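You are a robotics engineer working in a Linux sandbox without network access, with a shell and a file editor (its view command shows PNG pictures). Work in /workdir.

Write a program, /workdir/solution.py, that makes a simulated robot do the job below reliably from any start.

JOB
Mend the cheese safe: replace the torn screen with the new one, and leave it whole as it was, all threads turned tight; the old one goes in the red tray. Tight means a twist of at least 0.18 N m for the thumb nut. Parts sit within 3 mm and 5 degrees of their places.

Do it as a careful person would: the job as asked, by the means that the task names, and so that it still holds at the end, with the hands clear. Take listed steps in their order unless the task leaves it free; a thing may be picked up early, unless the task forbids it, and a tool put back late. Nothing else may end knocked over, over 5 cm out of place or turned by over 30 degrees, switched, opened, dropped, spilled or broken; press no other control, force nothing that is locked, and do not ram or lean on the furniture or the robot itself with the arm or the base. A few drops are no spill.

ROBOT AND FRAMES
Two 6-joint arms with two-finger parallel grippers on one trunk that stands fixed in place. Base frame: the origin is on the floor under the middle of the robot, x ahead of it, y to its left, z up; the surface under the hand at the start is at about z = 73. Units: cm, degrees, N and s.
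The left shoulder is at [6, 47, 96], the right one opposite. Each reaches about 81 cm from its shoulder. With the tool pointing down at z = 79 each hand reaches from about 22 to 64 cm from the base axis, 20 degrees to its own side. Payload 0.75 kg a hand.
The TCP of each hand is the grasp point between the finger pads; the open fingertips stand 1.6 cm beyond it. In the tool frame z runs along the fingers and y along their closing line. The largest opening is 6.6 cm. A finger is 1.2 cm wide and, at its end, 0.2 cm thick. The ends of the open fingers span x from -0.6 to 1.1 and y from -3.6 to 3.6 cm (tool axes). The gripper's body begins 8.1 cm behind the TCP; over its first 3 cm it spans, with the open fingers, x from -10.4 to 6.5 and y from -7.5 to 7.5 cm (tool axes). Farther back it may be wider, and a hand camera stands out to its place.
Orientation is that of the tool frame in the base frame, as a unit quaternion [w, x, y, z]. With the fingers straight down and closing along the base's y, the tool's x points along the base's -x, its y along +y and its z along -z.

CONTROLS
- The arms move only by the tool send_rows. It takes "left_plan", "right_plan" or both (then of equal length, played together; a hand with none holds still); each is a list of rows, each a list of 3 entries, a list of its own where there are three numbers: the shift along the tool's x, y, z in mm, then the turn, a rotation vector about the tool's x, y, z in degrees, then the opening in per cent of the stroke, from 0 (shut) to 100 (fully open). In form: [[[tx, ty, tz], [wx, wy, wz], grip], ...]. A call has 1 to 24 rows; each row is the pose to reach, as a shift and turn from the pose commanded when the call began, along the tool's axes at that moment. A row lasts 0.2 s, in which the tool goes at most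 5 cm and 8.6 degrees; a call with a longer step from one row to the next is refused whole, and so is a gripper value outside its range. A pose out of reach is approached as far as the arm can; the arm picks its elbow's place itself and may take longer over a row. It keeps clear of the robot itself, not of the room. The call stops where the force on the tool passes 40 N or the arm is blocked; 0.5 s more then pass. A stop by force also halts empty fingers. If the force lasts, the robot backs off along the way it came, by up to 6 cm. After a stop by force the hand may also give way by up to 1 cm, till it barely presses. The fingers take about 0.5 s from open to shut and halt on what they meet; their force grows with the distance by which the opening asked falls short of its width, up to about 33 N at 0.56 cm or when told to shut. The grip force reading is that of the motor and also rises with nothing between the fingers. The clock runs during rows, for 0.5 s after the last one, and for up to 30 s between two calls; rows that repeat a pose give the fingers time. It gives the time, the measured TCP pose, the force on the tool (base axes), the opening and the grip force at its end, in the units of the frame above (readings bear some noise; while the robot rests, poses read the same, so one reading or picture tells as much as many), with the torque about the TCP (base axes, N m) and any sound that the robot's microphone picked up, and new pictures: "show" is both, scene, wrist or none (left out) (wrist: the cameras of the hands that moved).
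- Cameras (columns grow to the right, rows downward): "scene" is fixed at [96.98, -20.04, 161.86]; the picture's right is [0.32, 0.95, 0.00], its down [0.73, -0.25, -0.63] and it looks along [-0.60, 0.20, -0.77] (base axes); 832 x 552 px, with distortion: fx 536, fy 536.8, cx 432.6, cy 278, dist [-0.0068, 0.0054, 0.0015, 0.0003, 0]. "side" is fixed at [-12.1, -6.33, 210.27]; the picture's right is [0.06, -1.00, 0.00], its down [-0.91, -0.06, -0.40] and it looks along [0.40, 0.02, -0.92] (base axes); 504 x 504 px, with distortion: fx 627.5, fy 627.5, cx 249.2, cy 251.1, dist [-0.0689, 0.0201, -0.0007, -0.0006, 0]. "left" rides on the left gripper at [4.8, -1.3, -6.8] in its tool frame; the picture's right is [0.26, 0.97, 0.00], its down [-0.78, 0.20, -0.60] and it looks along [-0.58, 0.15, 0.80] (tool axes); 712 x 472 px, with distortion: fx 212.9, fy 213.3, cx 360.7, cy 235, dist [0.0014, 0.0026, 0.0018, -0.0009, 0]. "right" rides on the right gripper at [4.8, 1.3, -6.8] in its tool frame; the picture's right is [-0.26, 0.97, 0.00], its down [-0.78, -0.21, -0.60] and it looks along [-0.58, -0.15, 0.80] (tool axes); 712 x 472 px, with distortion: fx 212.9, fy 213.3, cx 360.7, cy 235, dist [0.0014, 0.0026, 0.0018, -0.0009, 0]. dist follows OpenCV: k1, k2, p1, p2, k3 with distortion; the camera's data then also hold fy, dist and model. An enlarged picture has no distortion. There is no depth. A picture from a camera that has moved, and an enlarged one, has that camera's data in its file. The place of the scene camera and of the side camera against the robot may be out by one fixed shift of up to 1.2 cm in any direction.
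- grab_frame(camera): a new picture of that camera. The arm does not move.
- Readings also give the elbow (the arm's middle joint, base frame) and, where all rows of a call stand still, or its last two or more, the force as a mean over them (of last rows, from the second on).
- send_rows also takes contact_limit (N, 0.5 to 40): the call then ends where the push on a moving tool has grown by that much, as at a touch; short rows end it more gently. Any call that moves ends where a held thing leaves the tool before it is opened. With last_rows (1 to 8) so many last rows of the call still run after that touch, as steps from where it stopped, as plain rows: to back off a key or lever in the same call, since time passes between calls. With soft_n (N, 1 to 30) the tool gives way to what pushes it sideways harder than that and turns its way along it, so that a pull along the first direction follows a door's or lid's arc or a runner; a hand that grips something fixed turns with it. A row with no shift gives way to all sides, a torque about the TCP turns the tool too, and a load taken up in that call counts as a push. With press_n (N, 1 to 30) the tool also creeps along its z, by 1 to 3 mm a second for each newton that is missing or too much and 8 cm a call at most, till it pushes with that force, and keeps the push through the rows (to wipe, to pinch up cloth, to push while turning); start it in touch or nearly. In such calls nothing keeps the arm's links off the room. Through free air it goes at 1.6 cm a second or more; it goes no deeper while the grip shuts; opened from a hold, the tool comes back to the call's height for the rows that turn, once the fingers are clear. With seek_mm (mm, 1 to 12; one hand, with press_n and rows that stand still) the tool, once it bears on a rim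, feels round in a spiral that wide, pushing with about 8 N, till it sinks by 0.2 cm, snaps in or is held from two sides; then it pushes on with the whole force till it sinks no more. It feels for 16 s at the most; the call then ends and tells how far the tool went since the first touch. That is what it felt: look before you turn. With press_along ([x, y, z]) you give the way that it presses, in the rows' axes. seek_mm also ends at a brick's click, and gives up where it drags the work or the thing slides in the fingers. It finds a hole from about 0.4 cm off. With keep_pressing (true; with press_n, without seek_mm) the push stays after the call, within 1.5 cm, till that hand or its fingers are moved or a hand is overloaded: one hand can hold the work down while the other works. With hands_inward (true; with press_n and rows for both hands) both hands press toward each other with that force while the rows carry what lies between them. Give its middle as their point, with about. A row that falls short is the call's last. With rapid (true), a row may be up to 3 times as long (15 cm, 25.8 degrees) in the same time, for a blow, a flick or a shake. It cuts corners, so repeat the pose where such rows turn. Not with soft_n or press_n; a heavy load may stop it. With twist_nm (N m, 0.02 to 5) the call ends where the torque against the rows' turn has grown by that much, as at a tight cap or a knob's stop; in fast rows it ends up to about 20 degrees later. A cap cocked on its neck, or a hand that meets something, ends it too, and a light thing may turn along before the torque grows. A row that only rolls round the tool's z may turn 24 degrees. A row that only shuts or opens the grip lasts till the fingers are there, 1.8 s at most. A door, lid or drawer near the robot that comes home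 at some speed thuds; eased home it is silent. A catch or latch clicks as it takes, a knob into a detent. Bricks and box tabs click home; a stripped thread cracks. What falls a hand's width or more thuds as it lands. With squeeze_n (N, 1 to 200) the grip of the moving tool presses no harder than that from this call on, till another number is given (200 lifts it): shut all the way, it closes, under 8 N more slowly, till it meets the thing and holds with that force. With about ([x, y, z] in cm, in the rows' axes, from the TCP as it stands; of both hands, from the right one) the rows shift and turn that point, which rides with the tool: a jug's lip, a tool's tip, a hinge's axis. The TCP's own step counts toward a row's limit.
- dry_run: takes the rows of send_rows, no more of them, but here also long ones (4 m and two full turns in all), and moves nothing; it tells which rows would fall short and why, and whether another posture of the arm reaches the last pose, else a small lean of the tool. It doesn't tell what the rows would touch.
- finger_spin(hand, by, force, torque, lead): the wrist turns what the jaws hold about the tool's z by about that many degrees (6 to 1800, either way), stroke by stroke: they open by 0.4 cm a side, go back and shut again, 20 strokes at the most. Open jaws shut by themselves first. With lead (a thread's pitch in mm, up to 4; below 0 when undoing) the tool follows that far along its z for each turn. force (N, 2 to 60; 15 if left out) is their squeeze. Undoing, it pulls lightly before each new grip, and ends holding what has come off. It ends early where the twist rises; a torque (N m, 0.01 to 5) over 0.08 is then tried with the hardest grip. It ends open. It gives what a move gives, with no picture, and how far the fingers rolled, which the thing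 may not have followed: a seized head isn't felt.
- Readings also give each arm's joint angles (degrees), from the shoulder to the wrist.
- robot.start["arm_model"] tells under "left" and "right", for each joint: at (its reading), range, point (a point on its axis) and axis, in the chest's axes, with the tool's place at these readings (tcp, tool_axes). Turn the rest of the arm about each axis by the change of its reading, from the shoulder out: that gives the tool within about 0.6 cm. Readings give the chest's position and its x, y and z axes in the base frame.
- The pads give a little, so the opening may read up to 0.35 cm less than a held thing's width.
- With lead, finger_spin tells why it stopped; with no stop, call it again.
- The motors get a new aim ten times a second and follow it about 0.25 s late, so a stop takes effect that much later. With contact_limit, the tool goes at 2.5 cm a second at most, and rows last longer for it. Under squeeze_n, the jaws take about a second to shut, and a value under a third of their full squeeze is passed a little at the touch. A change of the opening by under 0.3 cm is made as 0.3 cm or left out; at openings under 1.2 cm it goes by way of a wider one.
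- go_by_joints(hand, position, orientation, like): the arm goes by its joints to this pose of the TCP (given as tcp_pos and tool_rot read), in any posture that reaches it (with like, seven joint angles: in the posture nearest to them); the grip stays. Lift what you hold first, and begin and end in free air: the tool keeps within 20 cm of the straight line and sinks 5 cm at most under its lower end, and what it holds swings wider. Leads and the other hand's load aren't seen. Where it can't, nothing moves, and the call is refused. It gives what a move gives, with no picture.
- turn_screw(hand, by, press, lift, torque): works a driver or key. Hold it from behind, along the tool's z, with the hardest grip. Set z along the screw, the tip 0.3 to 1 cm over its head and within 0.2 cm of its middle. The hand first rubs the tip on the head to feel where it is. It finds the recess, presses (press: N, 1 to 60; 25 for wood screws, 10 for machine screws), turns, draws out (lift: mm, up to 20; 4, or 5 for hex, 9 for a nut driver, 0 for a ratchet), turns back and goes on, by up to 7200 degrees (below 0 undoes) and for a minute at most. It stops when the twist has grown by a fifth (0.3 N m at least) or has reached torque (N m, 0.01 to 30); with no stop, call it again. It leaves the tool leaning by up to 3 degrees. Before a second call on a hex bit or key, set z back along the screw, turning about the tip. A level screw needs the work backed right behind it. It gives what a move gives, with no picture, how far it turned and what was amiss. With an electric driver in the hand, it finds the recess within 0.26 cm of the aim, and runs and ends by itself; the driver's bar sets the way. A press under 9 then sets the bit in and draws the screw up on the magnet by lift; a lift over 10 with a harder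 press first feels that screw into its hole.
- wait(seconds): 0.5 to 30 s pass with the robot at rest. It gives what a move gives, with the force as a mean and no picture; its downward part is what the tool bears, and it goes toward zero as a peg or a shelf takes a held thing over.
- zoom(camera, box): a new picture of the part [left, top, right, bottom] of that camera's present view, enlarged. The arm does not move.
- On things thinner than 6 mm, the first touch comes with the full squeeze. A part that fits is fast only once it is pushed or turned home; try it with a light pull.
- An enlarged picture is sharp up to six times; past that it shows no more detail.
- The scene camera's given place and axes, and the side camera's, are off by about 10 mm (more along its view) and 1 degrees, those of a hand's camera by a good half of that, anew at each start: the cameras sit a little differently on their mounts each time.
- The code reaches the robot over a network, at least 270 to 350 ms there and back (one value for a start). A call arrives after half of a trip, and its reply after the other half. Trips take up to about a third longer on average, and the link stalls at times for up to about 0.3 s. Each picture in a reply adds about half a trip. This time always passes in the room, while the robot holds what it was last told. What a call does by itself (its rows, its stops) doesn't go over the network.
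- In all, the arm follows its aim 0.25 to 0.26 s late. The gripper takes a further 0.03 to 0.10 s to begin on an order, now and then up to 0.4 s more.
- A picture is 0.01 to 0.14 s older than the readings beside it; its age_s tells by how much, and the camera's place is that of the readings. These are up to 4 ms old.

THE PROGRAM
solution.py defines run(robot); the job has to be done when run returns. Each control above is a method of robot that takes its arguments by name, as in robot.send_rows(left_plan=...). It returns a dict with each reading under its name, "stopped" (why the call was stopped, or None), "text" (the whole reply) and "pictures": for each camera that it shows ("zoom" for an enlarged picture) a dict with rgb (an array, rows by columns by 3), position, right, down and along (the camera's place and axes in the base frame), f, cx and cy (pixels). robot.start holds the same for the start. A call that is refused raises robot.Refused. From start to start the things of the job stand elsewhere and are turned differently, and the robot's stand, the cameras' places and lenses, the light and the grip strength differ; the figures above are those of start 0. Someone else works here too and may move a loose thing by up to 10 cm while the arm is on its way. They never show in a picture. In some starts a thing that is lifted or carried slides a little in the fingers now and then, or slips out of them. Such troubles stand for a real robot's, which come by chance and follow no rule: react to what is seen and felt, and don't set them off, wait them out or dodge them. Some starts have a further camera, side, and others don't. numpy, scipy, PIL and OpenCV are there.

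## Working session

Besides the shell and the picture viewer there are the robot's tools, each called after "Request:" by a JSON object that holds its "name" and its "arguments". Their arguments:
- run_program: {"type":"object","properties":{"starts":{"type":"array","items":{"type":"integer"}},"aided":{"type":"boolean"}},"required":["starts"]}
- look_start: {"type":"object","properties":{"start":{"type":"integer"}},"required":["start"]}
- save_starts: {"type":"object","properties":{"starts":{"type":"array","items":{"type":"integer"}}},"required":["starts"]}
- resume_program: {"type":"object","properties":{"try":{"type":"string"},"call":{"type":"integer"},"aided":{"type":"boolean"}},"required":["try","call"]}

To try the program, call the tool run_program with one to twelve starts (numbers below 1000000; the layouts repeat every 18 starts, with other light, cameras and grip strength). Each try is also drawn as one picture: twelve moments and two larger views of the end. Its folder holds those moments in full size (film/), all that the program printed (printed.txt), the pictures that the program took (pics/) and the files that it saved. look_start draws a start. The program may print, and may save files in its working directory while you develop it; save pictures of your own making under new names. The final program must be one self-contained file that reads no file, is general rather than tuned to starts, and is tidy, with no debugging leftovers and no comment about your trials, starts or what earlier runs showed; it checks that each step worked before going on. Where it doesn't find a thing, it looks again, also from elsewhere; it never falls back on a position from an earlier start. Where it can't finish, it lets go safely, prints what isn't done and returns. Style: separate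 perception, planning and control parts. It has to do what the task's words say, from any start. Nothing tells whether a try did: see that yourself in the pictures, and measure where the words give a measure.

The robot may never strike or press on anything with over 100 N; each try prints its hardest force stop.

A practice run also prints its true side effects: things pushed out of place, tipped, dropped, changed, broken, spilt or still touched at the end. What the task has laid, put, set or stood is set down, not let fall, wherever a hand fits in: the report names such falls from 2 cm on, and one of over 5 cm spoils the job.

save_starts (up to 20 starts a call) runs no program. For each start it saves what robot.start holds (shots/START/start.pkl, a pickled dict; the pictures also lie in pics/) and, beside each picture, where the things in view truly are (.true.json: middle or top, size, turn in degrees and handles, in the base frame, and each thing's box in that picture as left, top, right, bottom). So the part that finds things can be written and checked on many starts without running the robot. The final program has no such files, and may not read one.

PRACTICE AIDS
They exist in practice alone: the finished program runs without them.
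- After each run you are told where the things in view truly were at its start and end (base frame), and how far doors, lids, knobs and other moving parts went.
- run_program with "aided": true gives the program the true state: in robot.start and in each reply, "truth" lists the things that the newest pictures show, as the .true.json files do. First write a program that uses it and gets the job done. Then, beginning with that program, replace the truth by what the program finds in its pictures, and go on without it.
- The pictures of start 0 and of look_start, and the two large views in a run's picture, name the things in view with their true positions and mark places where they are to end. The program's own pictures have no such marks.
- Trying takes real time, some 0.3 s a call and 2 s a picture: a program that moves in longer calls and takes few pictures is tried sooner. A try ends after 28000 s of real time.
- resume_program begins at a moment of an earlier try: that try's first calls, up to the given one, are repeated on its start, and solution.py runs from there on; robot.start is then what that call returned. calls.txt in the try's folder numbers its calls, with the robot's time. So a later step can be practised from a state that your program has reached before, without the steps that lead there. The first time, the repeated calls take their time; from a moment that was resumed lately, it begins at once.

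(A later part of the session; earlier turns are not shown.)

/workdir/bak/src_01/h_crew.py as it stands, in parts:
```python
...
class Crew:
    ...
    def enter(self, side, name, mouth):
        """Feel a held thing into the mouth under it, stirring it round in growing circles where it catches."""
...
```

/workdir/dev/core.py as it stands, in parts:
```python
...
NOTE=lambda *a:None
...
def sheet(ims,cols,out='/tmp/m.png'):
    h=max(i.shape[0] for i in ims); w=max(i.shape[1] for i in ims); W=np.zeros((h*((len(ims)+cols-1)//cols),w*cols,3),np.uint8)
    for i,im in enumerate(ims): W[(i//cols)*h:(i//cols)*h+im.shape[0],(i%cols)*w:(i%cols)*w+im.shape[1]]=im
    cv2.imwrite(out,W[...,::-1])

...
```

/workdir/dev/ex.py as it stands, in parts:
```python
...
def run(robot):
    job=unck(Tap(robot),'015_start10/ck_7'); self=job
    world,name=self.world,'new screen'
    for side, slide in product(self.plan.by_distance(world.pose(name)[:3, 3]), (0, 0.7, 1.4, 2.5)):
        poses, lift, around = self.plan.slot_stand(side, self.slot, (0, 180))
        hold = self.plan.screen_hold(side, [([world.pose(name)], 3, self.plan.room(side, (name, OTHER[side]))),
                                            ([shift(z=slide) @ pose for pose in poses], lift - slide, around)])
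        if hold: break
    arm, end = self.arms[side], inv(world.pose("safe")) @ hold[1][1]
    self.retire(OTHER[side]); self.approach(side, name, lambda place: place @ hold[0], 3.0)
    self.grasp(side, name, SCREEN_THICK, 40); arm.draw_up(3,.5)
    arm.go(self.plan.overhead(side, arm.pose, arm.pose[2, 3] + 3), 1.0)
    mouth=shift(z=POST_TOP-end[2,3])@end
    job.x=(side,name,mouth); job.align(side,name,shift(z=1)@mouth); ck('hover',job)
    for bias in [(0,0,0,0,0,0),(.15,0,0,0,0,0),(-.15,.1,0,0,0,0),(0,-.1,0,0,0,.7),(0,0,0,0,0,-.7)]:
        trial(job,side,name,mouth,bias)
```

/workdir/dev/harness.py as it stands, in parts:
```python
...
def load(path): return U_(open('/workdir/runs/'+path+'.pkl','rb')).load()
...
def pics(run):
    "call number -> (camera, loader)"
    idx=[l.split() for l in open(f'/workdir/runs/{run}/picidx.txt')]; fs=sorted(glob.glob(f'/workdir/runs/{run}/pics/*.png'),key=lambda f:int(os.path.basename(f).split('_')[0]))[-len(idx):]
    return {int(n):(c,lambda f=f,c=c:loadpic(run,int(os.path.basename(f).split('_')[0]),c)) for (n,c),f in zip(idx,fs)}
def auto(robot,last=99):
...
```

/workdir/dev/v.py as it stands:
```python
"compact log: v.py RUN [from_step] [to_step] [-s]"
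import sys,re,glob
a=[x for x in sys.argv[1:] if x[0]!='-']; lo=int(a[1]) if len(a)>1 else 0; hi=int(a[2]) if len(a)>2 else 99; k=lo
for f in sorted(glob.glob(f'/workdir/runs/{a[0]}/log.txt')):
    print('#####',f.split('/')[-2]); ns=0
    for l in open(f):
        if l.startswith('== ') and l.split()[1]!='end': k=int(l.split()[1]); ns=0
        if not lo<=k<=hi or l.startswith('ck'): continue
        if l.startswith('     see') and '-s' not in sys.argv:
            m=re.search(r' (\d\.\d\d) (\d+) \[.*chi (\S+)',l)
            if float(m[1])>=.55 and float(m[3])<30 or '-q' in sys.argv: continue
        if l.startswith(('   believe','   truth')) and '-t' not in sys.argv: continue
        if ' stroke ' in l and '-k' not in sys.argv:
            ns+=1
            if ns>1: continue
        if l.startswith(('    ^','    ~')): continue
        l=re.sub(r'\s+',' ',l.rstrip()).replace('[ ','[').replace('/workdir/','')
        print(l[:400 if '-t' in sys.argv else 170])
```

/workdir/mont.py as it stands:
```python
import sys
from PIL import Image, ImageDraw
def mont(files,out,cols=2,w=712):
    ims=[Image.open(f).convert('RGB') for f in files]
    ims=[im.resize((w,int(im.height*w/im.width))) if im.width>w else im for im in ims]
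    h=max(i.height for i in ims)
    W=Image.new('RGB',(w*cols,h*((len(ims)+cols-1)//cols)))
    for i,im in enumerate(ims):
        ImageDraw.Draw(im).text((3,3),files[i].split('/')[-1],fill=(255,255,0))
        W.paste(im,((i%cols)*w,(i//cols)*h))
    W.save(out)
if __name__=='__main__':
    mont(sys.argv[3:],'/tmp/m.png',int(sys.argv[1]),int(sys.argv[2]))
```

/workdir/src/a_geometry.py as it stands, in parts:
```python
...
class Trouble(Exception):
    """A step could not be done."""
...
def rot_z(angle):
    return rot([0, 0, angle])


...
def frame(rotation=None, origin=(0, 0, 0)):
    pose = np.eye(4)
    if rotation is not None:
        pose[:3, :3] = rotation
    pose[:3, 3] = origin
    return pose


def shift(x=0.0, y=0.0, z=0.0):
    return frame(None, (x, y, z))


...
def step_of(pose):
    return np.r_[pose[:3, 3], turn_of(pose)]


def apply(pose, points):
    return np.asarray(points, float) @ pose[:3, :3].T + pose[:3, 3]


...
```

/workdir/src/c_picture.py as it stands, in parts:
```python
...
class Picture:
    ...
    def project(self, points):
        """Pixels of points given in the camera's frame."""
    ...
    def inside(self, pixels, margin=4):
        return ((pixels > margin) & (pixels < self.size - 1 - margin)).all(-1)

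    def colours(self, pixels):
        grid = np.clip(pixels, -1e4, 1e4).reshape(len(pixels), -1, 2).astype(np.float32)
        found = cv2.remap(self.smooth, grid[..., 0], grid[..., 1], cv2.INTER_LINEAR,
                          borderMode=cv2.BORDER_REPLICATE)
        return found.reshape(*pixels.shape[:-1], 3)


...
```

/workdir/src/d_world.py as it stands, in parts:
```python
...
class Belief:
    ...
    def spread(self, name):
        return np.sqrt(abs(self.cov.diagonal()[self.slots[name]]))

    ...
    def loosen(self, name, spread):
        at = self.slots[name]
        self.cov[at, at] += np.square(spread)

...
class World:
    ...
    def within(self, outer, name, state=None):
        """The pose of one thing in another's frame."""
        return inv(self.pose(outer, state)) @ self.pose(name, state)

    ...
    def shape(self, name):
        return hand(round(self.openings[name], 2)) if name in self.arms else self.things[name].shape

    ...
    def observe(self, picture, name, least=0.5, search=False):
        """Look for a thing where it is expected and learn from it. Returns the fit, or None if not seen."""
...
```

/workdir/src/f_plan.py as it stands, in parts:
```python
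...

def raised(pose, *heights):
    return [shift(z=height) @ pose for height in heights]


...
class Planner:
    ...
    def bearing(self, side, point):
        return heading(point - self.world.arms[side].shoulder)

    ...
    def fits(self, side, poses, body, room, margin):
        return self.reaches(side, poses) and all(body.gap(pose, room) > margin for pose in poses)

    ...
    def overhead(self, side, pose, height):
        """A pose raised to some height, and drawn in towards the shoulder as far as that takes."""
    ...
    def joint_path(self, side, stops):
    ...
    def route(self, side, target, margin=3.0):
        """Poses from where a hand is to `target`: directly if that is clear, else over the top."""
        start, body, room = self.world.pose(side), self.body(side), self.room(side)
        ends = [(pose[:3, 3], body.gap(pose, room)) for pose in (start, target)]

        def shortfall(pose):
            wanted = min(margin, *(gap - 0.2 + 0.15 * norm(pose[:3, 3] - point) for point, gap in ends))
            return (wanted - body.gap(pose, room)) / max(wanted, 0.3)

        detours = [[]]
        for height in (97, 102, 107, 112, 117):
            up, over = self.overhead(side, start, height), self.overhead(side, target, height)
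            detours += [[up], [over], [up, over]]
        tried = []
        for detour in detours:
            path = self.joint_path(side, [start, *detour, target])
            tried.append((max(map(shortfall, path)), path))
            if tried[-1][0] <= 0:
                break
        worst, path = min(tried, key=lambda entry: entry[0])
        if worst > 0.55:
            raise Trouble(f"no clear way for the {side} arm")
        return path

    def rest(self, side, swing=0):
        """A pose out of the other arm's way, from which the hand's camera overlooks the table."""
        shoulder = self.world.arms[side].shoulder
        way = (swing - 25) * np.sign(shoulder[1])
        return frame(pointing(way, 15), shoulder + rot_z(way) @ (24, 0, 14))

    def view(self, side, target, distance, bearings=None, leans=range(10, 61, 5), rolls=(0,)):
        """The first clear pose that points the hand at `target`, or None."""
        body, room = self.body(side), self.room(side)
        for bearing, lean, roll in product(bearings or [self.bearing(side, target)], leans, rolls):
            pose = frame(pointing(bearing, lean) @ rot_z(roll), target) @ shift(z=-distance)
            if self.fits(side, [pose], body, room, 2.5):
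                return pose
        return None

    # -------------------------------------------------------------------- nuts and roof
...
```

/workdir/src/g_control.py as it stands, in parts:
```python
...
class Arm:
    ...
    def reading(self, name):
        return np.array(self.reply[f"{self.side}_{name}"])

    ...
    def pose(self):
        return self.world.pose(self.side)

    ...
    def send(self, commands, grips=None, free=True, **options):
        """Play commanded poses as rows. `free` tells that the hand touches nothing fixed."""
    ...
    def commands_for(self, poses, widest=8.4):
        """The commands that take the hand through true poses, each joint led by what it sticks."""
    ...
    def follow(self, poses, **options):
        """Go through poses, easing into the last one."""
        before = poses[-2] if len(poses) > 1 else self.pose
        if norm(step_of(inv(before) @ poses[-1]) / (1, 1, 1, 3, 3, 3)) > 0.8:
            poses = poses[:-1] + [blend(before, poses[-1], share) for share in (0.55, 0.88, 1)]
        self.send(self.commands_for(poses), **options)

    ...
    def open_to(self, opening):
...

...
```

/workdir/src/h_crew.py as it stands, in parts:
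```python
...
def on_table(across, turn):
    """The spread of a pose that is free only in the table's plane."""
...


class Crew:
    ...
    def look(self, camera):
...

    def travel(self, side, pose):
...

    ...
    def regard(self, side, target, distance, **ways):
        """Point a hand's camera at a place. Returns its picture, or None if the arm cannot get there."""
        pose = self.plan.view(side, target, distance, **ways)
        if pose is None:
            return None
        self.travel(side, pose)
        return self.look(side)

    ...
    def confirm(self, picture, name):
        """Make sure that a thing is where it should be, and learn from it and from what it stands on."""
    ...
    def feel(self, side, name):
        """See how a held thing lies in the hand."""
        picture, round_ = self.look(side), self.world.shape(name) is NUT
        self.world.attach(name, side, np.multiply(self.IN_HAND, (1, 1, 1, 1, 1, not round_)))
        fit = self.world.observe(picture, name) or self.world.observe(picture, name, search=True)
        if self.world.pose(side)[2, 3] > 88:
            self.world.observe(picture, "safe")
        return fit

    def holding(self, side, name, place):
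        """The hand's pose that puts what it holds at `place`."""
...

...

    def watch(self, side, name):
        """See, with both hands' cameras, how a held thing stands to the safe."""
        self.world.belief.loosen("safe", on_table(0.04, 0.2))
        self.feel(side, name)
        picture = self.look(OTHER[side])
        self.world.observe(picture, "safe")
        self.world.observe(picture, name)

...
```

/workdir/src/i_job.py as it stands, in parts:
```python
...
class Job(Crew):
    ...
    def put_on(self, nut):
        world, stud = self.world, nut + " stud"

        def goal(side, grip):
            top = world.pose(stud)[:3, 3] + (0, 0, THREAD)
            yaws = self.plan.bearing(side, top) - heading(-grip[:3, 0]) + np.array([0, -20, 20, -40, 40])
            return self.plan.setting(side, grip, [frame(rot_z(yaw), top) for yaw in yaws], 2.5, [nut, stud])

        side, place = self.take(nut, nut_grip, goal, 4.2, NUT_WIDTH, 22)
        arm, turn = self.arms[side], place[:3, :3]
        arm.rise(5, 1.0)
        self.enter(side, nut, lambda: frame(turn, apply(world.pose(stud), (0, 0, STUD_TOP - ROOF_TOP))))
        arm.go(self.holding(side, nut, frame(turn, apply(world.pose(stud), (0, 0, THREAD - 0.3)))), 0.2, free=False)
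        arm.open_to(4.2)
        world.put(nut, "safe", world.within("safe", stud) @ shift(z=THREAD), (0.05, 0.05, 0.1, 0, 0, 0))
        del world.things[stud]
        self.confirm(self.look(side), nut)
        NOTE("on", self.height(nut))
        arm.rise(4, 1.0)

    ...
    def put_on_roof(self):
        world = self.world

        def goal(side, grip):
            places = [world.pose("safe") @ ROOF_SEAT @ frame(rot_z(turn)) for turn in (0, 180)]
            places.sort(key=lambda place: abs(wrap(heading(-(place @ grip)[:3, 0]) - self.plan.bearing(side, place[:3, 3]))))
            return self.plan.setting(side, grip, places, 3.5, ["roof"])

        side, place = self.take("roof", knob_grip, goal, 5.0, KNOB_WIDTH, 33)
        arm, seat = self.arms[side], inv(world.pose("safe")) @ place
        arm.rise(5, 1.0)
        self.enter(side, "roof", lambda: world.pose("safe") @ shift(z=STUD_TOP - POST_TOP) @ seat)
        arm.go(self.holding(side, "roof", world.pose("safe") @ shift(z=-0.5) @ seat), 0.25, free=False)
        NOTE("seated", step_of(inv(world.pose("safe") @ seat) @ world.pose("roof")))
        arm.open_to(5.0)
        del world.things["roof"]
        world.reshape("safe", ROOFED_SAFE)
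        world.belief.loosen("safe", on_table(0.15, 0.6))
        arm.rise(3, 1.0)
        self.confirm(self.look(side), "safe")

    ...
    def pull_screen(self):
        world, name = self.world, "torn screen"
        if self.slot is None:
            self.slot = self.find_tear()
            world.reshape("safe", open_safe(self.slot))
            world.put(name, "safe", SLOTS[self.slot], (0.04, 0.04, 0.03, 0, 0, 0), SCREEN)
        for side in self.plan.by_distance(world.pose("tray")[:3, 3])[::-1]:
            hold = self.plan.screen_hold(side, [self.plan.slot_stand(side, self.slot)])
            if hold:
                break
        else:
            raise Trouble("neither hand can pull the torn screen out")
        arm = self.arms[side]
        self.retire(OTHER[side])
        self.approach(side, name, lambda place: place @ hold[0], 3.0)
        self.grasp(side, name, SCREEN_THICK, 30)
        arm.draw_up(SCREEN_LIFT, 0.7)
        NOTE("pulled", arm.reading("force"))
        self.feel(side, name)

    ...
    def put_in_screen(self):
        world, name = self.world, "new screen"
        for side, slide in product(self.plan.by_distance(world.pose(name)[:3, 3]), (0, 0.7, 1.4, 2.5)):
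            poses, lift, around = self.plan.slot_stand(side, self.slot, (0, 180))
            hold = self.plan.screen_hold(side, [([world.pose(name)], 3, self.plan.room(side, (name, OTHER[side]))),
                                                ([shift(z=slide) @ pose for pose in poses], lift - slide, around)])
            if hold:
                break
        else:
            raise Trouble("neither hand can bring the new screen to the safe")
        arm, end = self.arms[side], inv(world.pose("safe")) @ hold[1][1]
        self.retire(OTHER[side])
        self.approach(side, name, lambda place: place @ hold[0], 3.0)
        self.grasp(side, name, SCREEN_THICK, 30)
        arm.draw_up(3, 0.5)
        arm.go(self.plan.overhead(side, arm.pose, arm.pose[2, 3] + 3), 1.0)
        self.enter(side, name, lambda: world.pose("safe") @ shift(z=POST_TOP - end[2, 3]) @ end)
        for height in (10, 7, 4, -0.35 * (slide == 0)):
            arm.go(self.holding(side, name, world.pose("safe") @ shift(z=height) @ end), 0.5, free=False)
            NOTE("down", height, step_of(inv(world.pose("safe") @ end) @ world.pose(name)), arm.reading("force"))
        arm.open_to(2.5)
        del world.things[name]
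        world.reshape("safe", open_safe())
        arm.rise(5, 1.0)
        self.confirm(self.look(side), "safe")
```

Request:
{"name": "resume_program", "arguments": {"try": "015_start10", "call": 248, "aided": true}}

```text
start 10: the program crashed; ended at 571 s after 16 calls; force stops 0; side effects: safe screen is still touched; picture: runs/016_start10/film.png
truly, at the start (base frame, cm): cheese safe middle [41.8, 6.5, 81.8], turned -125.0 degrees; new screen middle [52.7, 31.2, 80.4], turned -57.0 degrees; fly screen middle [37.6, 0.4, 81.6], turned -35.0 degrees; fly screen middle [47.9, 2.3, 81.6], turned -125.0 degrees; fly screen middle [46.1, 12.6, 81.6], turned -35.0 degrees; safe roof middle [41.8, 6.5, 90.2], turned -125.0 degrees; thumb nut middle [39.9, 17.3, 90.0], turned -125.0 degrees; thumb nut middle [43.8, -4.3, 90.0], turned -125.0 degrees; torn screen middle [35.8, 10.7, 81.6], turned -125.0 degrees; scrap tray top [54.5, -22.3, 73.4], turned -68.0 degrees
truly, at the end (base frame, cm): cheese safe middle [41.8, 6.5, 81.8], turned -124.0 degrees; new screen middle [35.7, 10.9, 96.7], turned -124.0 degrees; fly screen middle [37.6, 0.4, 81.6], turned -34.0 degrees; fly screen middle [47.9, 2.3, 81.6], turned -124.0 degrees; fly screen middle [45.9, 12.7, 81.6], turned -34.0 degrees; safe roof middle [65.2, 51.6, 75.0], turned -75.0 degrees; thumb nut middle [49.0, 53.5, 73.8], turned 173.0 degrees; thumb nut middle [49.7, -42.5, 73.8], turned 83.0 degrees; torn screen middle [54.2, -22.2, 73.7], turned -67.0 degrees; scrap tray top [54.6, -21.6, 73.4], turned -68.0 degrees; screen holder middle [52.6, 31.2, 74.5], turned -57.0 degrees
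Traceback (most recent call last):
  File "/workdir/dev/ex.py", line 37, in run
    job.x=(side,name,mouth); job.align(side,name,shift(z=1)@mouth); ck('hover',job)
                             ~~~~~~~~~^^^^^^^^^^^^^^^^^^^^^^^^^^^^
  File "/workdir/src/h_crew.py", line 173, in align
    picture = self.regard(watcher, middle, 9 + reach, bearings=list(bearings), leans=(50, 40, 60))
  File "/workdir/src/h_crew.py", line 39, in regard
    self.travel(side, pose)
    ~~~~~~~~~~~^^^^^^^^^^^^
  File "/workdir/src/h_crew.py", line 28, in travel
    self.arms[side].follow(self.plan.route(side, pose))
                           ~~~~~~~~~~~~~~~^^^^^^^^^^^^
  File "/workdir/src/f_plan.py", line 149, in route
    raise Trouble(f"no clear way for the {side} arm")
core.Trouble: no clear way for the right arm
```

```bash
cd /workdir; grep -h "TRIAL\|^ck\|!!" runs/016*/log.txt; python3 dev/v.py '016*' | grep see | head -20
```

```text
(no output)
```

```bash
cd /workdir; python3 - <<'E'
def sub(f,a,b):
    s=open(f).read(); assert s.count(a)==1,(f,a,s.count(a)); open(f,'w').write(s.replace(a,b))
sub('src/f_plan.py','''        detours = [[]]
        for height in (97, 102, 107, 112, 117):
            up, over = self.overhead(side, start, height), self.overhead(side, target, height)
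            detours += [[up], [over], [up, over]]
        tried = []
        for detour in detours:
            path = self.joint_path(side, [start, *detour, target])
''','''        out, back = (self.overhead(side, pose @ shift(z=-9), 0) for pose in (start, target))
        detours = [[], [back], [out], [out, back]]
        for height in (97, 102, 107, 112, 117):
            up, over = self.overhead(side, start, height), self.overhead(side, target, height)
            detours += [[up], [over], [up, over]]
        detours += [[first, self.rest(side), last] for first, last in product((out, up), (back, over))]
        tried = []
        for detour in detours:
            path = self.joint_path(side, [start, *detour, target])
''')
sub('src/f_plan.py','''        if worst > 0.55:
            raise Trouble(f"no clear way for the {side} arm")
        return path
''','''        return path if worst < 0.55 else None
''')
sub('src/f_plan.py','''directly if that is clear, else over the top."""''','''directly if that is clear, else by a detour, or None."""''')
sub('src/f_plan.py','''        """The first clear pose that points the hand at `target`, or None."""''','''        """The route to the first clear pose that points the hand at `target`, or None."""''')
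sub('src/f_plan.py','''            if self.fits(side, [pose], body, room, 2.5):
                return pose
        return None
''','''            path = self.fits(side, [pose], body, room, 2.5) and self.route(side, pose)
            if path:
                return path
        return None
''')
sub('src/h_crew.py','''            self.arms[side].follow(self.plan.route(side, pose))
''','''            path = self.plan.route(side, pose)
            if path is None:
                raise Trouble(f"there is no clear way for the {side} arm")
            self.arms[side].follow(path)
''')
sub('src/h_crew.py','''        pose = self.plan.view(side, target, distance, **ways)
        if pose is None:
            return None
        self.travel(side, pose)
''','''        path = self.plan.view(side, target, distance, **ways)
        if path is None:
            return None
        self.arms[side].follow(path)
''')
E
```

```text
(no output)
```

Request:
{"name": "resume_program", "arguments": {"try": "015_start10", "call": 248, "aided": true}}

```text
start 10: the program ran to its end; ended at 889 s after 147 calls; force stops 0; side effects: safe screen is still touched; picture: runs/017_start10/film.png
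truly, at the start (base frame, cm): cheese safe middle [41.8, 6.5, 81.8], turned -125.0 degrees; new screen middle [52.7, 31.2, 80.4], turned -57.0 degrees; fly screen middle [37.6, 0.4, 81.6], turned -35.0 degrees; fly screen middle [47.9, 2.3, 81.6], turned -125.0 degrees; fly screen middle [46.1, 12.6, 81.6], turned -35.0 degrees; safe roof middle [41.8, 6.5, 90.2], turned -125.0 degrees; thumb nut middle [39.9, 17.3, 90.0], turned -125.0 degrees; thumb nut middle [43.8, -4.3, 90.0], turned -125.0 degrees; torn screen middle [35.8, 10.7, 81.6], turned -125.0 degrees; scrap tray top [54.5, -22.3, 73.4], turned -68.0 degrees
truly, at the end (base frame, cm): cheese safe middle [41.8, 6.6, 81.8], turned -124.0 degrees; new screen middle [35.5, 11.1, 95.6], turned -124.0 degrees; fly screen middle [37.5, 0.5, 81.6], turned -34.0 degrees; fly screen middle [47.9, 2.3, 81.6], turned -124.0 degrees; fly screen middle [45.9, 12.7, 81.6], turned -34.0 degrees; safe roof middle [65.2, 51.6, 75.0], turned -75.0 degrees; thumb nut middle [49.0, 53.5, 73.8], turned 173.0 degrees; thumb nut middle [49.7, -42.5, 73.8], turned 83.0 degrees; torn screen middle [54.2, -22.2, 73.7], turned -67.0 degrees; scrap tray top [54.6, -21.6, 73.4], turned -68.0 degrees; red tray middle [54.6, -21.6, 74.2], turned -68.0 degrees; screen holder middle [52.6, 31.2, 74.5], turned -57.0 degrees
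```

```bash
cd /workdir; grep -h "TRIAL\|^ck\|!!" runs/017*/log.txt; python3 dev/v.py '017*' | grep see | head -20
```

```text
ck hover 271
TRIAL (0, 0, 0, 0, 0, 0) hover [-0.18  6.6   0.48 -0.19 -7.05  1.43]
TRIAL  A [-0.08  6.74 -0.57 -0.11 -6.9   0.38] [-9.4 10.  -5.3]
TRIAL  B [-0.04  6.9  -0.83 -0.08 -6.77 -0.4 ] [  7.5 -10.4   0.8]
TRIAL  C [-0.03  6.93 -2.53 -0.04 -6.75 -2.47] [ 2.2 -1.9  4.1]
TRIAL (0.15, 0, 0, 0, 0, 0) hover [-0.01  6.69  0.41 -0.08 -6.96  1.35]
TRIAL  A [-0.06  6.76 -0.53 -0.08 -6.89  0.37] [-8.7 11.8 -5.1]
TRIAL  B [ 0.05  6.93 -0.62  0.02 -6.75 -0.42] [ 7.7 -9.5  1.9]
TRIAL  C [-0.03  6.96 -2.4  -0.03 -6.72 -2.44] [ 2.  -1.5  3.9]
TRIAL (-0.15, 0.1, 0, 0, 0, 0) hover [-0.29  6.84  0.39 -0.41 -6.81  1.32]
TRIAL  A [-0.45  6.79 -0.05 -0.39 -6.86  0.81] [-9.3 10.6 -1.8]
TRIAL  B [-0.17  7.48  0.04 -0.28 -6.19 -0.51] [  9.5 -13.6   4.7]
TRIAL (0, -0.1, 0, 0, 0, 0.7) hover [-0.32  6.6   0.23 -0.23 -7.06  1.11]
TRIAL  A [-0.4   6.74 -0.02 -0.1  -6.92  0.62] [-9.6  8.9  1. ]
TRIAL  B [-0.1   7.43 -0.   -0.11 -6.23 -0.81] [  8.8 -11.3   6.6]
TRIAL (0, 0, 0, 0, 0, -0.7) hover [-0.05  6.67  0.54 -0.25 -6.98  1.41]
TRIAL  A [-0.08  6.86 -0.67 -0.25 -6.8   0.01] [-8.   9.  -1.2]
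TRIAL  B [-0.08  6.94 -1.01 -0.06 -6.73 -0.68] [ 11.9 -12.3   2.5]
TRIAL  C [-0.06  6.92 -2.51 -0.04 -6.76 -2.44] [ 2.3 -2.   4. ]
 see 275 right new screen 0.79 195 [-0.04 0.08 0.39 -0.07 -0.46 0.17] chi 31.1
 see 278 right new screen 0.66 124 [0.2 0.19 0.1 -0.05 0.33 -0.34] chi 31.6
 see 330 right new screen 0.77 138 [0.1 0.14 0.11 -0.13 0.45 -0.34] chi 35.2
```

```bash
cd /workdir; python3 - <<'E'
def sub(f,a,b):
    s=open(f).read(); assert s.count(a)==1,(f,a,s.count(a)); open(f,'w').write(s.replace(a,b))
s=open('src/h_crew.py').read()
i=s.index('    def watch(self')
s=s[:i]+'''    # -------------------------------------------------------------------- fitting things into the safe

    def watch(self, side, name):
        """See, with both hands' cameras, how a held thing stands on the safe. Returns its pose there."""
        self.world.belief.loosen("safe", on_table(0.04, 0.2))
        self.world.observe(self.feel(side, name), "safe")
        picture = self.look(OTHER[side])
        self.world.observe(picture, "safe")
        self.world.observe(picture, name)
        return self.world.within("safe", name)

    def over_safe(self, side, name, place, height=0.0):
        """The hand's pose that puts what it holds at some height over a place on the safe."""
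        return shift(z=height) @ self.holding(side, name, self.world.pose("safe") @ place)

    def present(self, side, name, place):
        """Bring a held thing over a place on the safe, and the other hand to where it can look on."""
        world, arm, watcher = self.world, self.arms[side], OTHER[side]
        self.travel(side, self.plan.overhead(side, self.over_safe(side, name, place), self.over_safe(side, name, place, 3)[2, 3]))
        self.feel(side, name)
        arm.go(self.over_safe(side, name, place, 1.2), 0.8)
        middle = (world.pose("safe") @ place)[:3, 3]
        reach = np.vstack([solid.corners for solid in world.shape(name).bulk]).max(0)[:2].max()
        for swing in (-35, 35):
            bearings = self.plan.bearing(watcher, middle) + swing * np.array([1, 0.5, 0])
            picture = self.regard(watcher, middle, 9 + reach, bearings=list(bearings), leans=(50, 40, 60))
            if picture:
                self.confirm(picture, "safe")
                world.observe(picture, name)

    def hover(self, side, name, place):
        """Ease a held thing down to a pose just over the safe."""
        for height in (0.45, 0.2, 0):
            self.arms[side].go(self.over_safe(side, name, place, height), 0.2)
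            found = self.watch(side, name)
        NOTE("hover", name, step_of(inv(place) @ found))

    def coax(self, side, name, places):
        """Take a held thing through poses on the safe. Returns the pose that it has then."""
        arm = self.arms[side]
        arm.send(arm.commands_for([self.over_safe(side, name, place) for place in places]), free=False)
        found = self.watch(side, name)
        NOTE("coax", name, step_of(inv(places[-1]) @ found), arm.reading("force"))
        return found

    def thread_on(self, side, name, mouth, holes, twist):
        """Feel a held thing's holes over the tips of the studs."""
        self.present(side, name, mouth)
        for radius in (0.25, 0.3, 0.2, 0.35, 0.25):
            self.hover(side, name, shift(z=0.3) @ mouth)
            found = self.coax(side, name, stirring(mouth, radius, twist))
            if apply(inv(mouth) @ found, holes)[:, 2].max() < -0.3:
                return
            self.arms[side].go(self.over_safe(side, name, mouth, 1.2), 0.4, free=False)
        raise Trouble(f"the {name} would not go over the thread")

    def slot_in(self, side, name, mouth):
        """Feel a held screen into the grooves, one corner after the other."""
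        self.present(side, name, mouth)
        for end in (1, -1, 1, -1, 1, -1):
            first, second = corner_by_corner(mouth, end)
            self.hover(side, name, first[0])
            for places, ends in ((first, [end]), (second, [end, -end])):
                found = inv(mouth) @ self.coax(side, name, places)
                if apply(found, [(0, each * SCREEN_HALF, 0) for each in ends])[:, 2].max() > -0.25:
                    break
            else:
                return
            self.arms[side].go(self.over_safe(side, name, mouth, 1.2), 0.4, free=False)
        raise Trouble(f"the {name} would not go into its grooves")
'''
open('src/h_crew.py','w').write(s)
sub('src/h_crew.py','''        fit = self.world.observe(picture, name) or self.world.observe(picture, name, search=True)
        if self.world.pose(side)[2, 3] > 88:
            self.world.observe(picture, "safe")
        return fit
''','''        if not self.world.observe(picture, name):
            self.world.belief.loosen(name, 3 * self.world.belief.spread(name))
            self.world.observe(picture, name, search=True)
        return picture
''')
sub('src/f_plan.py','''def raised(pose''','''def stirring(mouth, radius, twist):
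    """Poses that sink slowly through a mouth while they sweep round it in the petals of a flower."""
    return [mouth @ shift(*rot_z(11 * row) @ (radius * np.sin(row * np.pi / 5), 0, height))
            @ frame(rot_z(twist * np.sin(row * np.pi / 7))) for row, height in enumerate(np.linspace(0.2, -0.6, 71))]


def corner_by_corner(mouth, end):
    """Poses that sweep one corner of a tilted screen into its groove, and poses that then sweep in the other."""
    corner = shift(y=end * SCREEN_HALF)

    def place(across, inset, height, tilt, yaw):
        return mouth @ corner @ frame(rot_z(yaw) @ rot([-end * tilt, 0, 0]), (across, -end * inset, height)) @ inv(corner)

    sweep = np.sin(np.arange(43) * np.pi / 7)
    return ([place(0.42 * way, 0.25, height, 4, 0) for way, height in zip(sweep, np.linspace(0.3, -0.55, 43))],
            [place(0, inset, -0.55, 3.6, 0) for inset in np.linspace(0.25, -0.2, 5)]
            + [place(0, -0.2, -0.55, tilt, 1.7 * way) for way, tilt in zip(sweep, np.linspace(3.4, 0, 43))])


def raised(pose''')
s=open('src/i_job.py').read()
a=s.index('        self.enter(side, nut'); b=s.index('        arm.open_to(4.2)')
s=s[:a]+'''        mouth = inv(world.pose("safe")) @ frame(turn, apply(world.pose(stud), (0, 0, STUD_TOP - ROOF_TOP)))
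        self.thread_on(side, nut, mouth, [(0, 0, 0)], 0)
        self.coax(side, nut, raised(mouth, -0.7, -0.85, -1.0, -1.1))
'''+s[b:]
a=s.index('        self.enter(side, "roof"'); b=s.index('        arm.open_to(5.0)')
s=s[:a]+'''        self.thread_on(side, "roof", shift(z=STUD_TOP - POST_TOP) @ seat, [(*stud[:2, 3], 0) for stud in STUDS], 1.0)
        self.coax(side, "roof", raised(seat, *np.linspace(1.7, -0.4, 12)))
'''+s[b:]
a=s.index('        self.enter(side, name'); b=s.index('        arm.open_to(2.5)')
s=s[:a]+'''        self.slot_in(side, name, shift(z=POST_TOP - end[2, 3]) @ end)
        stages = (POST_TOP - end[2, 3] - 0.6, 10, 7, 3.5, -0.35 * (slide == 0))
        for top, bottom in zip(stages, stages[1:]):
            self.coax(side, name, raised(end, *np.linspace(top, bottom, 10)[1:]))
'''+s[b:]
s=s.replace("SCREEN_THICK, 30)","SCREEN_THICK, 40)")
open('src/i_job.py','w').write(s)
E
cat > solution.py <<'E'
import sys; sys.path.insert(0,'/workdir/dev')
from harness import *
def run(robot):
    auto(robot,9)
E
```

```text
(no output)
```

Request:
{"name": "resume_program", "arguments": {"try": "015_start10", "call": 248, "aided": true}}

```text
start 10: the program ran to its end; ended at 799 s after 135 calls; force stops 0; side effects: none; picture: runs/018_start10/film.png
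truly, at the start (base frame, cm): cheese safe middle [41.8, 6.5, 81.8], turned -125.0 degrees; new screen middle [52.7, 31.2, 80.4], turned -57.0 degrees; fly screen middle [37.6, 0.4, 81.6], turned -35.0 degrees; fly screen middle [47.9, 2.3, 81.6], turned -125.0 degrees; fly screen middle [46.1, 12.6, 81.6], turned -35.0 degrees; safe roof middle [41.8, 6.5, 90.2], turned -125.0 degrees; thumb nut middle [39.9, 17.3, 90.0], turned -125.0 degrees; thumb nut middle [43.8, -4.3, 90.0], turned -125.0 degrees; torn screen middle [35.8, 10.7, 81.6], turned -125.0 degrees; scrap tray top [54.5, -22.3, 73.4], turned -68.0 degrees
truly, at the end (base frame, cm): cheese safe middle [41.1, 10.4, 81.8], turned -121.0 degrees; new screen middle [34.8, 14.3, 81.6], turned -121.0 degrees; fly screen middle [37.2, 4.2, 81.6], turned -31.0 degrees; fly screen middle [47.5, 6.6, 81.6], turned -122.0 degrees; fly screen middle [45.0, 16.8, 81.6], turned -31.0 degrees; safe roof middle [39.1, 10.3, 90.2], turned -132.0 degrees; thumb nut middle [49.0, 53.5, 73.8], turned 173.0 degrees; thumb nut middle [49.7, -42.5, 73.8], turned 83.0 degrees; torn screen middle [54.2, -22.2, 73.7], turned -67.0 degrees; scrap tray top [54.6, -21.6, 73.4], turned -68.0 degrees; screen holder middle [52.6, 31.2, 74.5], turned -57.0 degrees; red tray middle [54.6, -21.6, 74.2], turned -68.0 degrees
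FAILED 8 put the roof back Moved('the safe is not where it was')
```

```bash
cd /workdir; python3 dev/v.py '018*' | head -70
```

```text
##### 018_start10
resume ('015_start10/ck_7', '7')
== 7 put in the new screen n248 t546.2 real 0
n274 t582.4 hover new screen [-0.08 0.12 -0.11 0.1 0.2 0.11]
n278 t594.2 coax new screen [-0.11 0.18 -0.01 0.08 -0.54 -0.42] [-9.2 10.6 -5.3]
n282 t606.9 coax new screen [-0.07 -0.17 -0.02 -1.01 0.04 0.03] [-8.8 10.9 -5.7]
n285 t610.9 coax new screen [-0.06 0.01 0.03 -0.35 -0.11 -0.06] [2. -0.4 3.3]
n288 t614.8 coax new screen [-0.02 0.01 0.11 -0.18 -0.23 -0.03] [2.9 -1.7 5.4]
n291 t618.8 coax new screen [-0.01 -0.03 0.17 -0.53 -0.21 -0.03] [2.1 -1.6 4. ]
n294 t622.8 coax new screen [-0.07 0.04 0.25 -1.28 0.21 -0.47] [3.5 -3.8 8.5]
== 8 put the roof back n297 t628.4 real 94
n297 t628.4 take roof left 3.9 6
n326 t681.8 hover roof [0.06 -0.03 -0.17 -0.19 -0.33 -0.12]
n331 t699.8 coax roof [-0.2 -0.1 -0.09 -1.58 -5.54 -0.78] [-12.1 13.8 -4.8]
n341 t708.9 hover roof [-0.16 -0.03 -0.06 -0.04 0.33 0.01]
n346 t727.0 coax roof [0.05 -0. -0.08 -1.23 -4.98 0.59] [-14. 15.7 -6.4]
n356 t735.8 hover roof [-0.07 0.06 0.04 -0.02 0.2 0.3 ]
 see 360 left roof 0.89 173 [0.33 -0.08 0.02 -1.36 -7.96 -0.63] chi 34.1
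 see 361 right safe 0.43 85 [-0.12 0.12 0.05 0.04 0.1 0.18] chi 8.5
n361 t753.9 coax roof [0.11 0.08 -0.15 -1.11 -7.42 -0.66] [-15.1 17.7 -5.4]
 see 365 right safe 0.14 55 [-0.13 0.01 0.02 0. 0.07 -0. ] chi 2.7
 see 365 right roof 0.48 68 [-0.03 0.05 0.18 0.36 0.09 0.06] chi 5.3
 see 367 left safe 0.00 0 [0. -0. 0. -0. -0. 0.] chi 0.0
 see 368 right safe 0.12 46 [0.04 -0. 0.01 0.01 -0.01 -0.6 ] chi 3.0
 see 368 right roof 0.40 53 [0.09 -0.06 0.14 -0.45 -1.29 -1.74] chi 15.0
 see 372 right safe 0.12 48 [0.09 0.03 -0. 0.01 -0.03 -0.14] chi 1.2
 see 372 right roof 0.33 43 [0.1 0.01 0.02 0.02 -0.34 -0.42] chi 2.6
n372 t773.9 hover roof [-4.66 0.61 -1.21 -1. -2.64 1.03]
 see 376 left safe 0.00 0 [0. -0. 0. -0. -0. 0.] chi 0.0
 see 377 right safe 0.12 50 [-0.15 0.17 0.05 0.05 0.05 1.17] chi 11.6
 see 377 right roof 0.29 38 [0.21 0.1 0. 0.12 -0.82 -0.43] chi 5.2
n377 t789.6 coax roof [-5.15 1.22 -0.75 -0.19 0.05 -2.25] [-12.9 11.9 -4.1]
 see 379 left safe 0.16 7 [0. 0.01 -0. 0.01 -0. -0.03] chi 0.0
 see 380 right safe 0.15 56 [-0.12 0.22 0.05 0.05 0.06 1.04] chi 9.8
n380 t794.1 coax roof [-4.44 1.45 0.45 -0.08 -0.04 -6.74] [-11.5 10.7 5.7]
 see 383 left safe 0.08 17 [0.19 0.03 0.01 0.02 -0.06 0.57] chi 0.8
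 see 383 left safe 0.20 44 [0.9 0.88 0.03 -0.02 -0.25 -6.54] chi 5.5
Traceback (most recent call last):
 File "dev/harness.py", line 64, in play
 try: job.attempt(step,*args) if hasattr(job,'attempt') else step(*args)
 ~~~~^^^^^^^
 File "src/i_job.py", line 216, in put_on_roof
 self.confirm(self.look(side), "safe")
 File "src/h_crew.py", line 97, in confirm
 raise Moved(root)
core.Moved: the safe is not where it was
```

```bash
cd /workdir; r=runs/018_start10; python3 mont.py 2 712 $r/dbg_03{25_left,26_right,30_left,31_right,60_left,61_right}.jpg; python3 dev/v.py '018*' 8 8 -s | sed -n '4,50p'
```

```text
n297 t628.4 take roof left 3.9 6
 see 301 left roof 0.92 146 [-0.08 0.05 -0.11 0.04 0.09 -0.01] chi 0.9
 see 303 left roof 0.87 172 [-0.02 -0.02 -0.06 0.02 0.03 -0.03] chi 0.3
 see 305 left roof 0.86 178 [0. 0.03 -0.05 0.01 0.02 -0.03] chi 0.3
 see 307 left roof 0.86 163 [-0.02 0.01 -0.04 -0.15 0.03 0.02] chi 0.1
 see 311 left roof 0.87 162 [0.02 -0. -0.33 -0.09 -0.3 -0.56] chi 5.1
 see 314 right safe 0.90 274 [0.16 0.05 0.05 0.2 -0.03 0.22] chi 3.2
 see 314 right roof 0.83 135 [-0.2 0.07 0.12 0.32 -0.08 0.21] chi 6.7
 see 317 right safe 0.77 228 [-0.08 0.04 0.05 -0.02 0.25 -0.25] chi 1.2
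 see 317 right roof 0.94 155 [0.03 0.09 0.03 -0.07 0.03 0.13] chi 4.7
 see 319 left roof 0.87 158 [0.02 0.01 -0. -0.05 0.09 -0.09] chi 0.0
 see 320 right safe 0.76 208 [-0.01 -0.04 -0.04 -0.01 0.05 -0.07] chi 4.0
 see 320 right roof 0.86 142 [0.11 -0.13 -0.03 0.11 -0.05 0.02] chi 6.9
 see 322 left roof 0.87 159 [-0.02 0.03 0. -0.18 -0.06 -0.07] chi 0.1
 see 323 right safe 0.81 176 [-0.02 0.02 -0. 0.01 0.02 -0.14] chi 1.0
 see 323 right roof 0.88 144 [0.05 -0.02 0.02 0.11 -0.05 0.01] chi 1.2
 see 325 left roof 0.88 160 [-0.02 0.02 0. -0.1 -0.03 -0.03] chi 0.0
 see 326 right safe 0.89 173 [0.01 0.02 -0. 0.01 -0.01 0.09] chi 0.4
 see 326 right roof 0.90 146 [0.03 -0.02 0.01 0.05 -0.02 0.01] chi 0.3
n326 t681.8 hover roof [0.06 -0.03 -0.17 -0.19 -0.33 -0.12]
 see 330 left roof 0.89 169 [0.27 -0.06 0. -1.57 -6.15 -0.5 ] chi 21.4
 see 331 right safe 0.83 166 [0.01 0.01 -0.01 0.01 0. 0.1 ] chi 0.4
 see 331 right roof 0.93 148 [0.02 0.01 0.09 0.07 -0.09 0.08] chi 1.1
n331 t699.8 coax roof [-0.2 -0.1 -0.09 -1.58 -5.54 -0.78] [-12.1 13.8 -4.8]
 see 334 left roof 0.87 170 [0.08 -0.01 -0. -0.49 -1.59 -0.31] chi 1.5
 see 335 right safe 0.82 177 [-0.01 0.01 0. 0.01 0.01 -0.07] chi 0.2
 see 335 right roof 0.90 151 [0.08 -0.07 0.1 0.03 -0.16 0.01] chi 2.0
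 see 337 left roof 0.88 172 [-0. 0. 0. -0.04 -0.05 -0.06] chi 0.0
 see 338 right safe 0.85 186 [-0.02 0.01 0. 0. 0.01 -0.13] chi 0.6
 see 338 right roof 0.87 142 [0.03 0.01 0.07 0. -0.09 0.07] chi 0.6
 see 340 left roof 0.88 172 [-0. -0. -0. -0.01 -0.01 -0.04] chi 0.0
 see 341 right safe 0.86 182 [-0. -0. -0. 0. 0. -0.02] chi 0.0
 see 341 right roof 0.87 141 [0.05 -0.02 0.02 0. -0.08 0. ] chi 0.5
n341 t708.9 hover roof [-0.16 -0.03 -0.06 -0.04 0.33 0.01]
 see 345 left roof 0.89 171 [0.19 -0.05 0. -1.41 -5.34 -0. ] chi 15.3
 see 346 right safe 0.82 150 [0.07 0.04 0. 0.02 -0.01 -0.38] chi 5.9
 see 346 right roof 0.91 147 [-0. -0.03 0.08 0.01 -0.03 0.09] chi 1.1
n346 t727.0 coax roof [0.05 -0. -0.08 -1.23 -4.98 0.59] [-14. 15.7 -6.4]
 see 349 left roof 0.88 169 [0.01 0. -0. -0.05 -0.06 -0.06] chi 0.0
 see 350 right safe 0.81 204 [-0.02 0.02 0.02 0.02 0. -0.15] chi 1.0
 see 350 right roof 0.87 143 [0.03 -0.06 0.09 0.1 0.02 -0.1 ] chi 3.6
 see 352 left roof 0.89 170 [-0.02 0.01 0. -0.08 -0.07 -0.04] chi 0.0
 see 353 right safe 0.83 180 [-0.01 -0.01 0. 0. 0.01 -0.1 ] chi 0.3
 see 353 right roof 0.86 139 [0.01 0.02 0.04 -0.08 -0.03 0.19] chi 1.2
 see 355 left roof 0.89 172 [-0. -0. 0. 0.04 -0.02 -0.04] chi 0.0
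 see 356 right safe 0.82 174 [-0.01 0.01 0. 0.01 0. -0.05] chi 0.1
 see 356 right roof 0.86 140 [0.02 -0.02 0.06 -0.07 -0.04 0.06] chi 0.7
```

View /tmp/m.png

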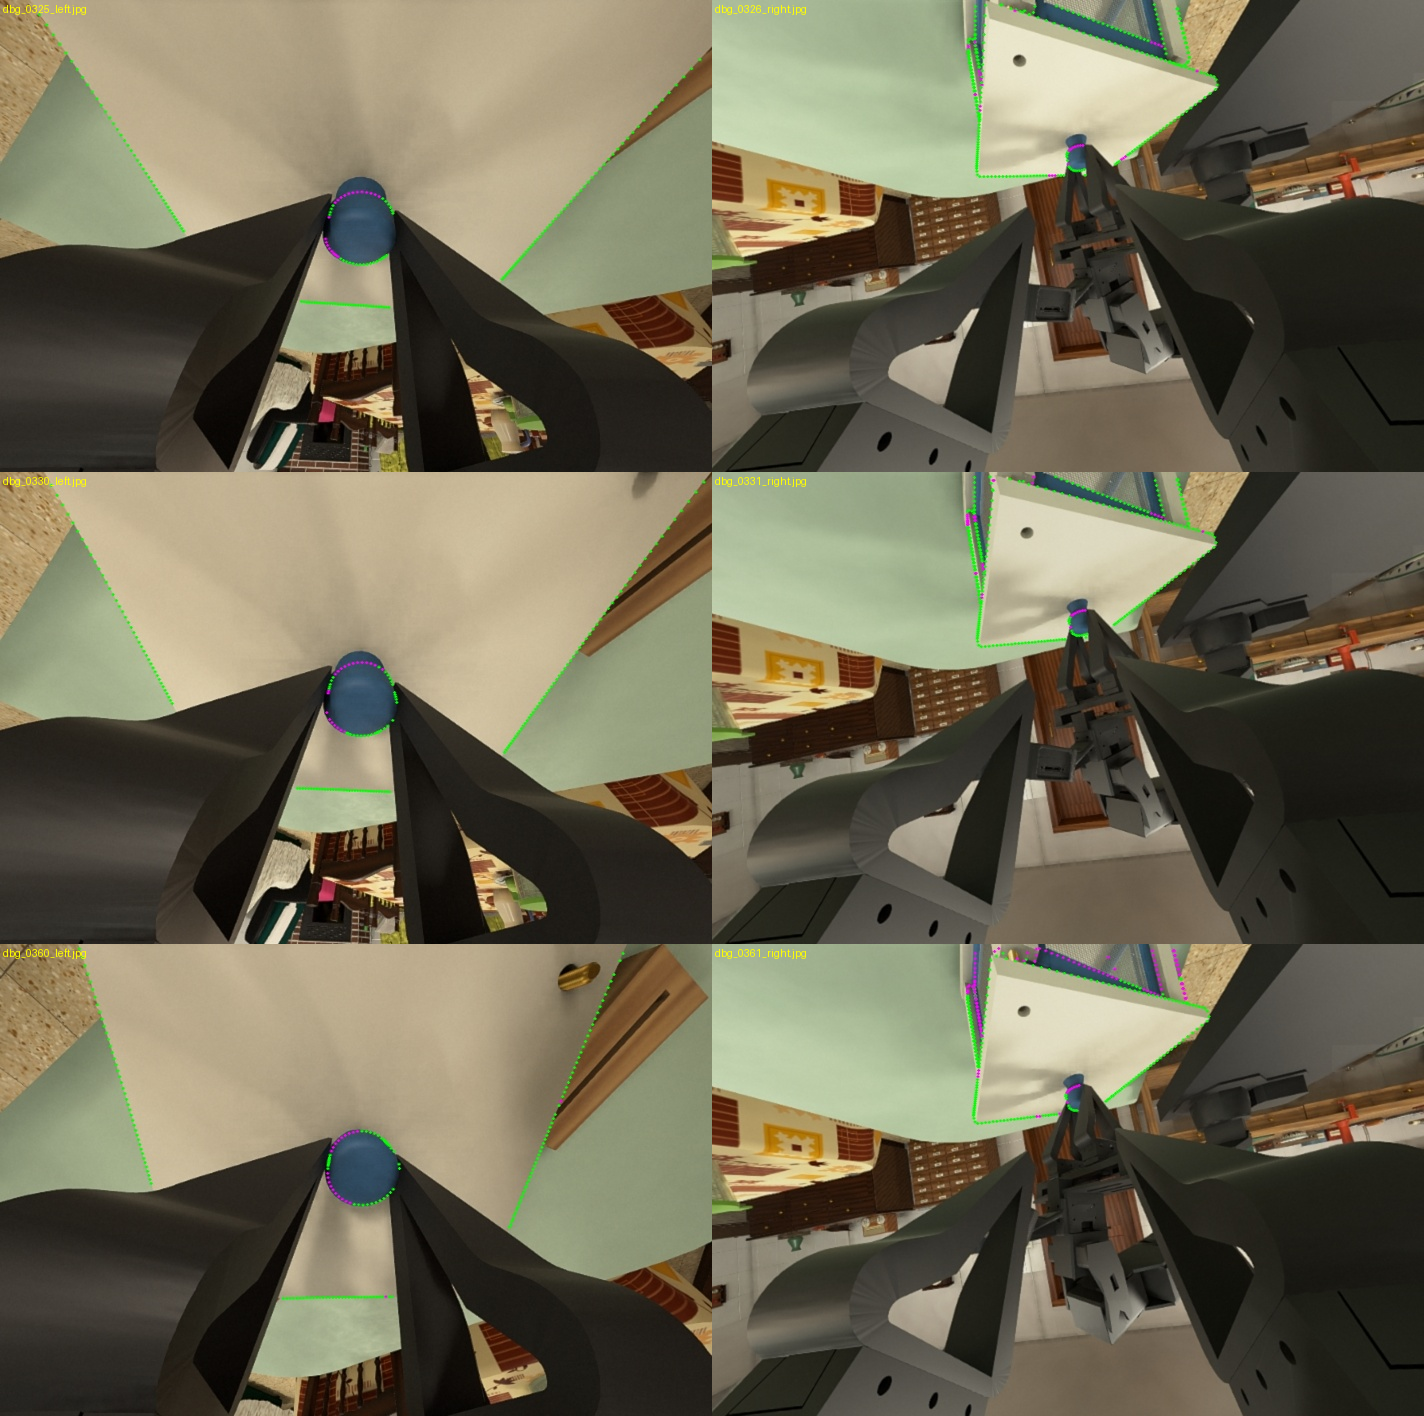

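```bash
cd /workdir; cat > dev/t23.py <<'E'
import sys; sys.path.insert(0,'/workdir/dev')
import harness
from harness import *
harness.SAVE[0]=False
run='018_start10'; P=pics(run); n,job=load(run+'/ck_8'); W=job.world
core.SEEN=lambda *a:None
ims=[]
def show(p,pose,tag):
    for h in (1,-1):
        c=np.array([7.75*h,-7.75*h,1.0]); px=p.project(apply(pose,c))
        if not p.inside(px,10) or apply(pose,c)[2]<2: continue
        g=np.stack(np.meshgrid(np.linspace(-2.4,2.4,241),np.linspace(-2.4,2.4,241)),-1); pts=np.dstack([g+c[:2],np.full((241,241),1.0)])
        im=np.clip(p.colours(p.project(apply(pose,pts))),0,255).astype(np.uint8).copy()
        cv2.circle(im,(120,120),19,(0,255,0),1); e=int(120+h*1.85*50); cv2.line(im,(e,0),(e,240),(255,0,0),1); e=int(120-h*1.85*50); cv2.line(im,(0,e),(240,e),(255,0,0),1)
        cv2.putText(im,f'{tag} {h}',(3,12),0,.4,(255,0,255)); ims.append(im)
for k in (301,303,305):
    c,l=P[k]; p=W.picture(c,l()); f=W.observe(p,'roof'); show(p,f.pose,k)
W.put('roof','safe',shift(z=19),(1,1,1,3,3,3))
for k in (314,317,320,323,326):
    c,l=P[k]; p=W.picture(c,l()); W.observe(p,'safe'); W.put('roof','safe',shift(z=18.5),(1,1,1,3,3,3)); f=W.observe(p,'roof',search=True); show(p,f.pose,k); print(k,step_of(W.within('safe','roof')))
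sheet(ims,4)
E
python3 dev/t23.py
```

```text
314 [-0.15  0.19 18.63  1.18 -0.16  0.08]
317 [-0.18  0.25 18.73  0.28  0.36 -0.01]
320 [-0.02  0.15 18.09  0.1   0.26  0.37]
323 [ 0.06  0.01 18.08  0.03 -0.02 -0.09]
326 [ 0.09 -0.04 17.74 -0.11 -0.22 -0.19]
```

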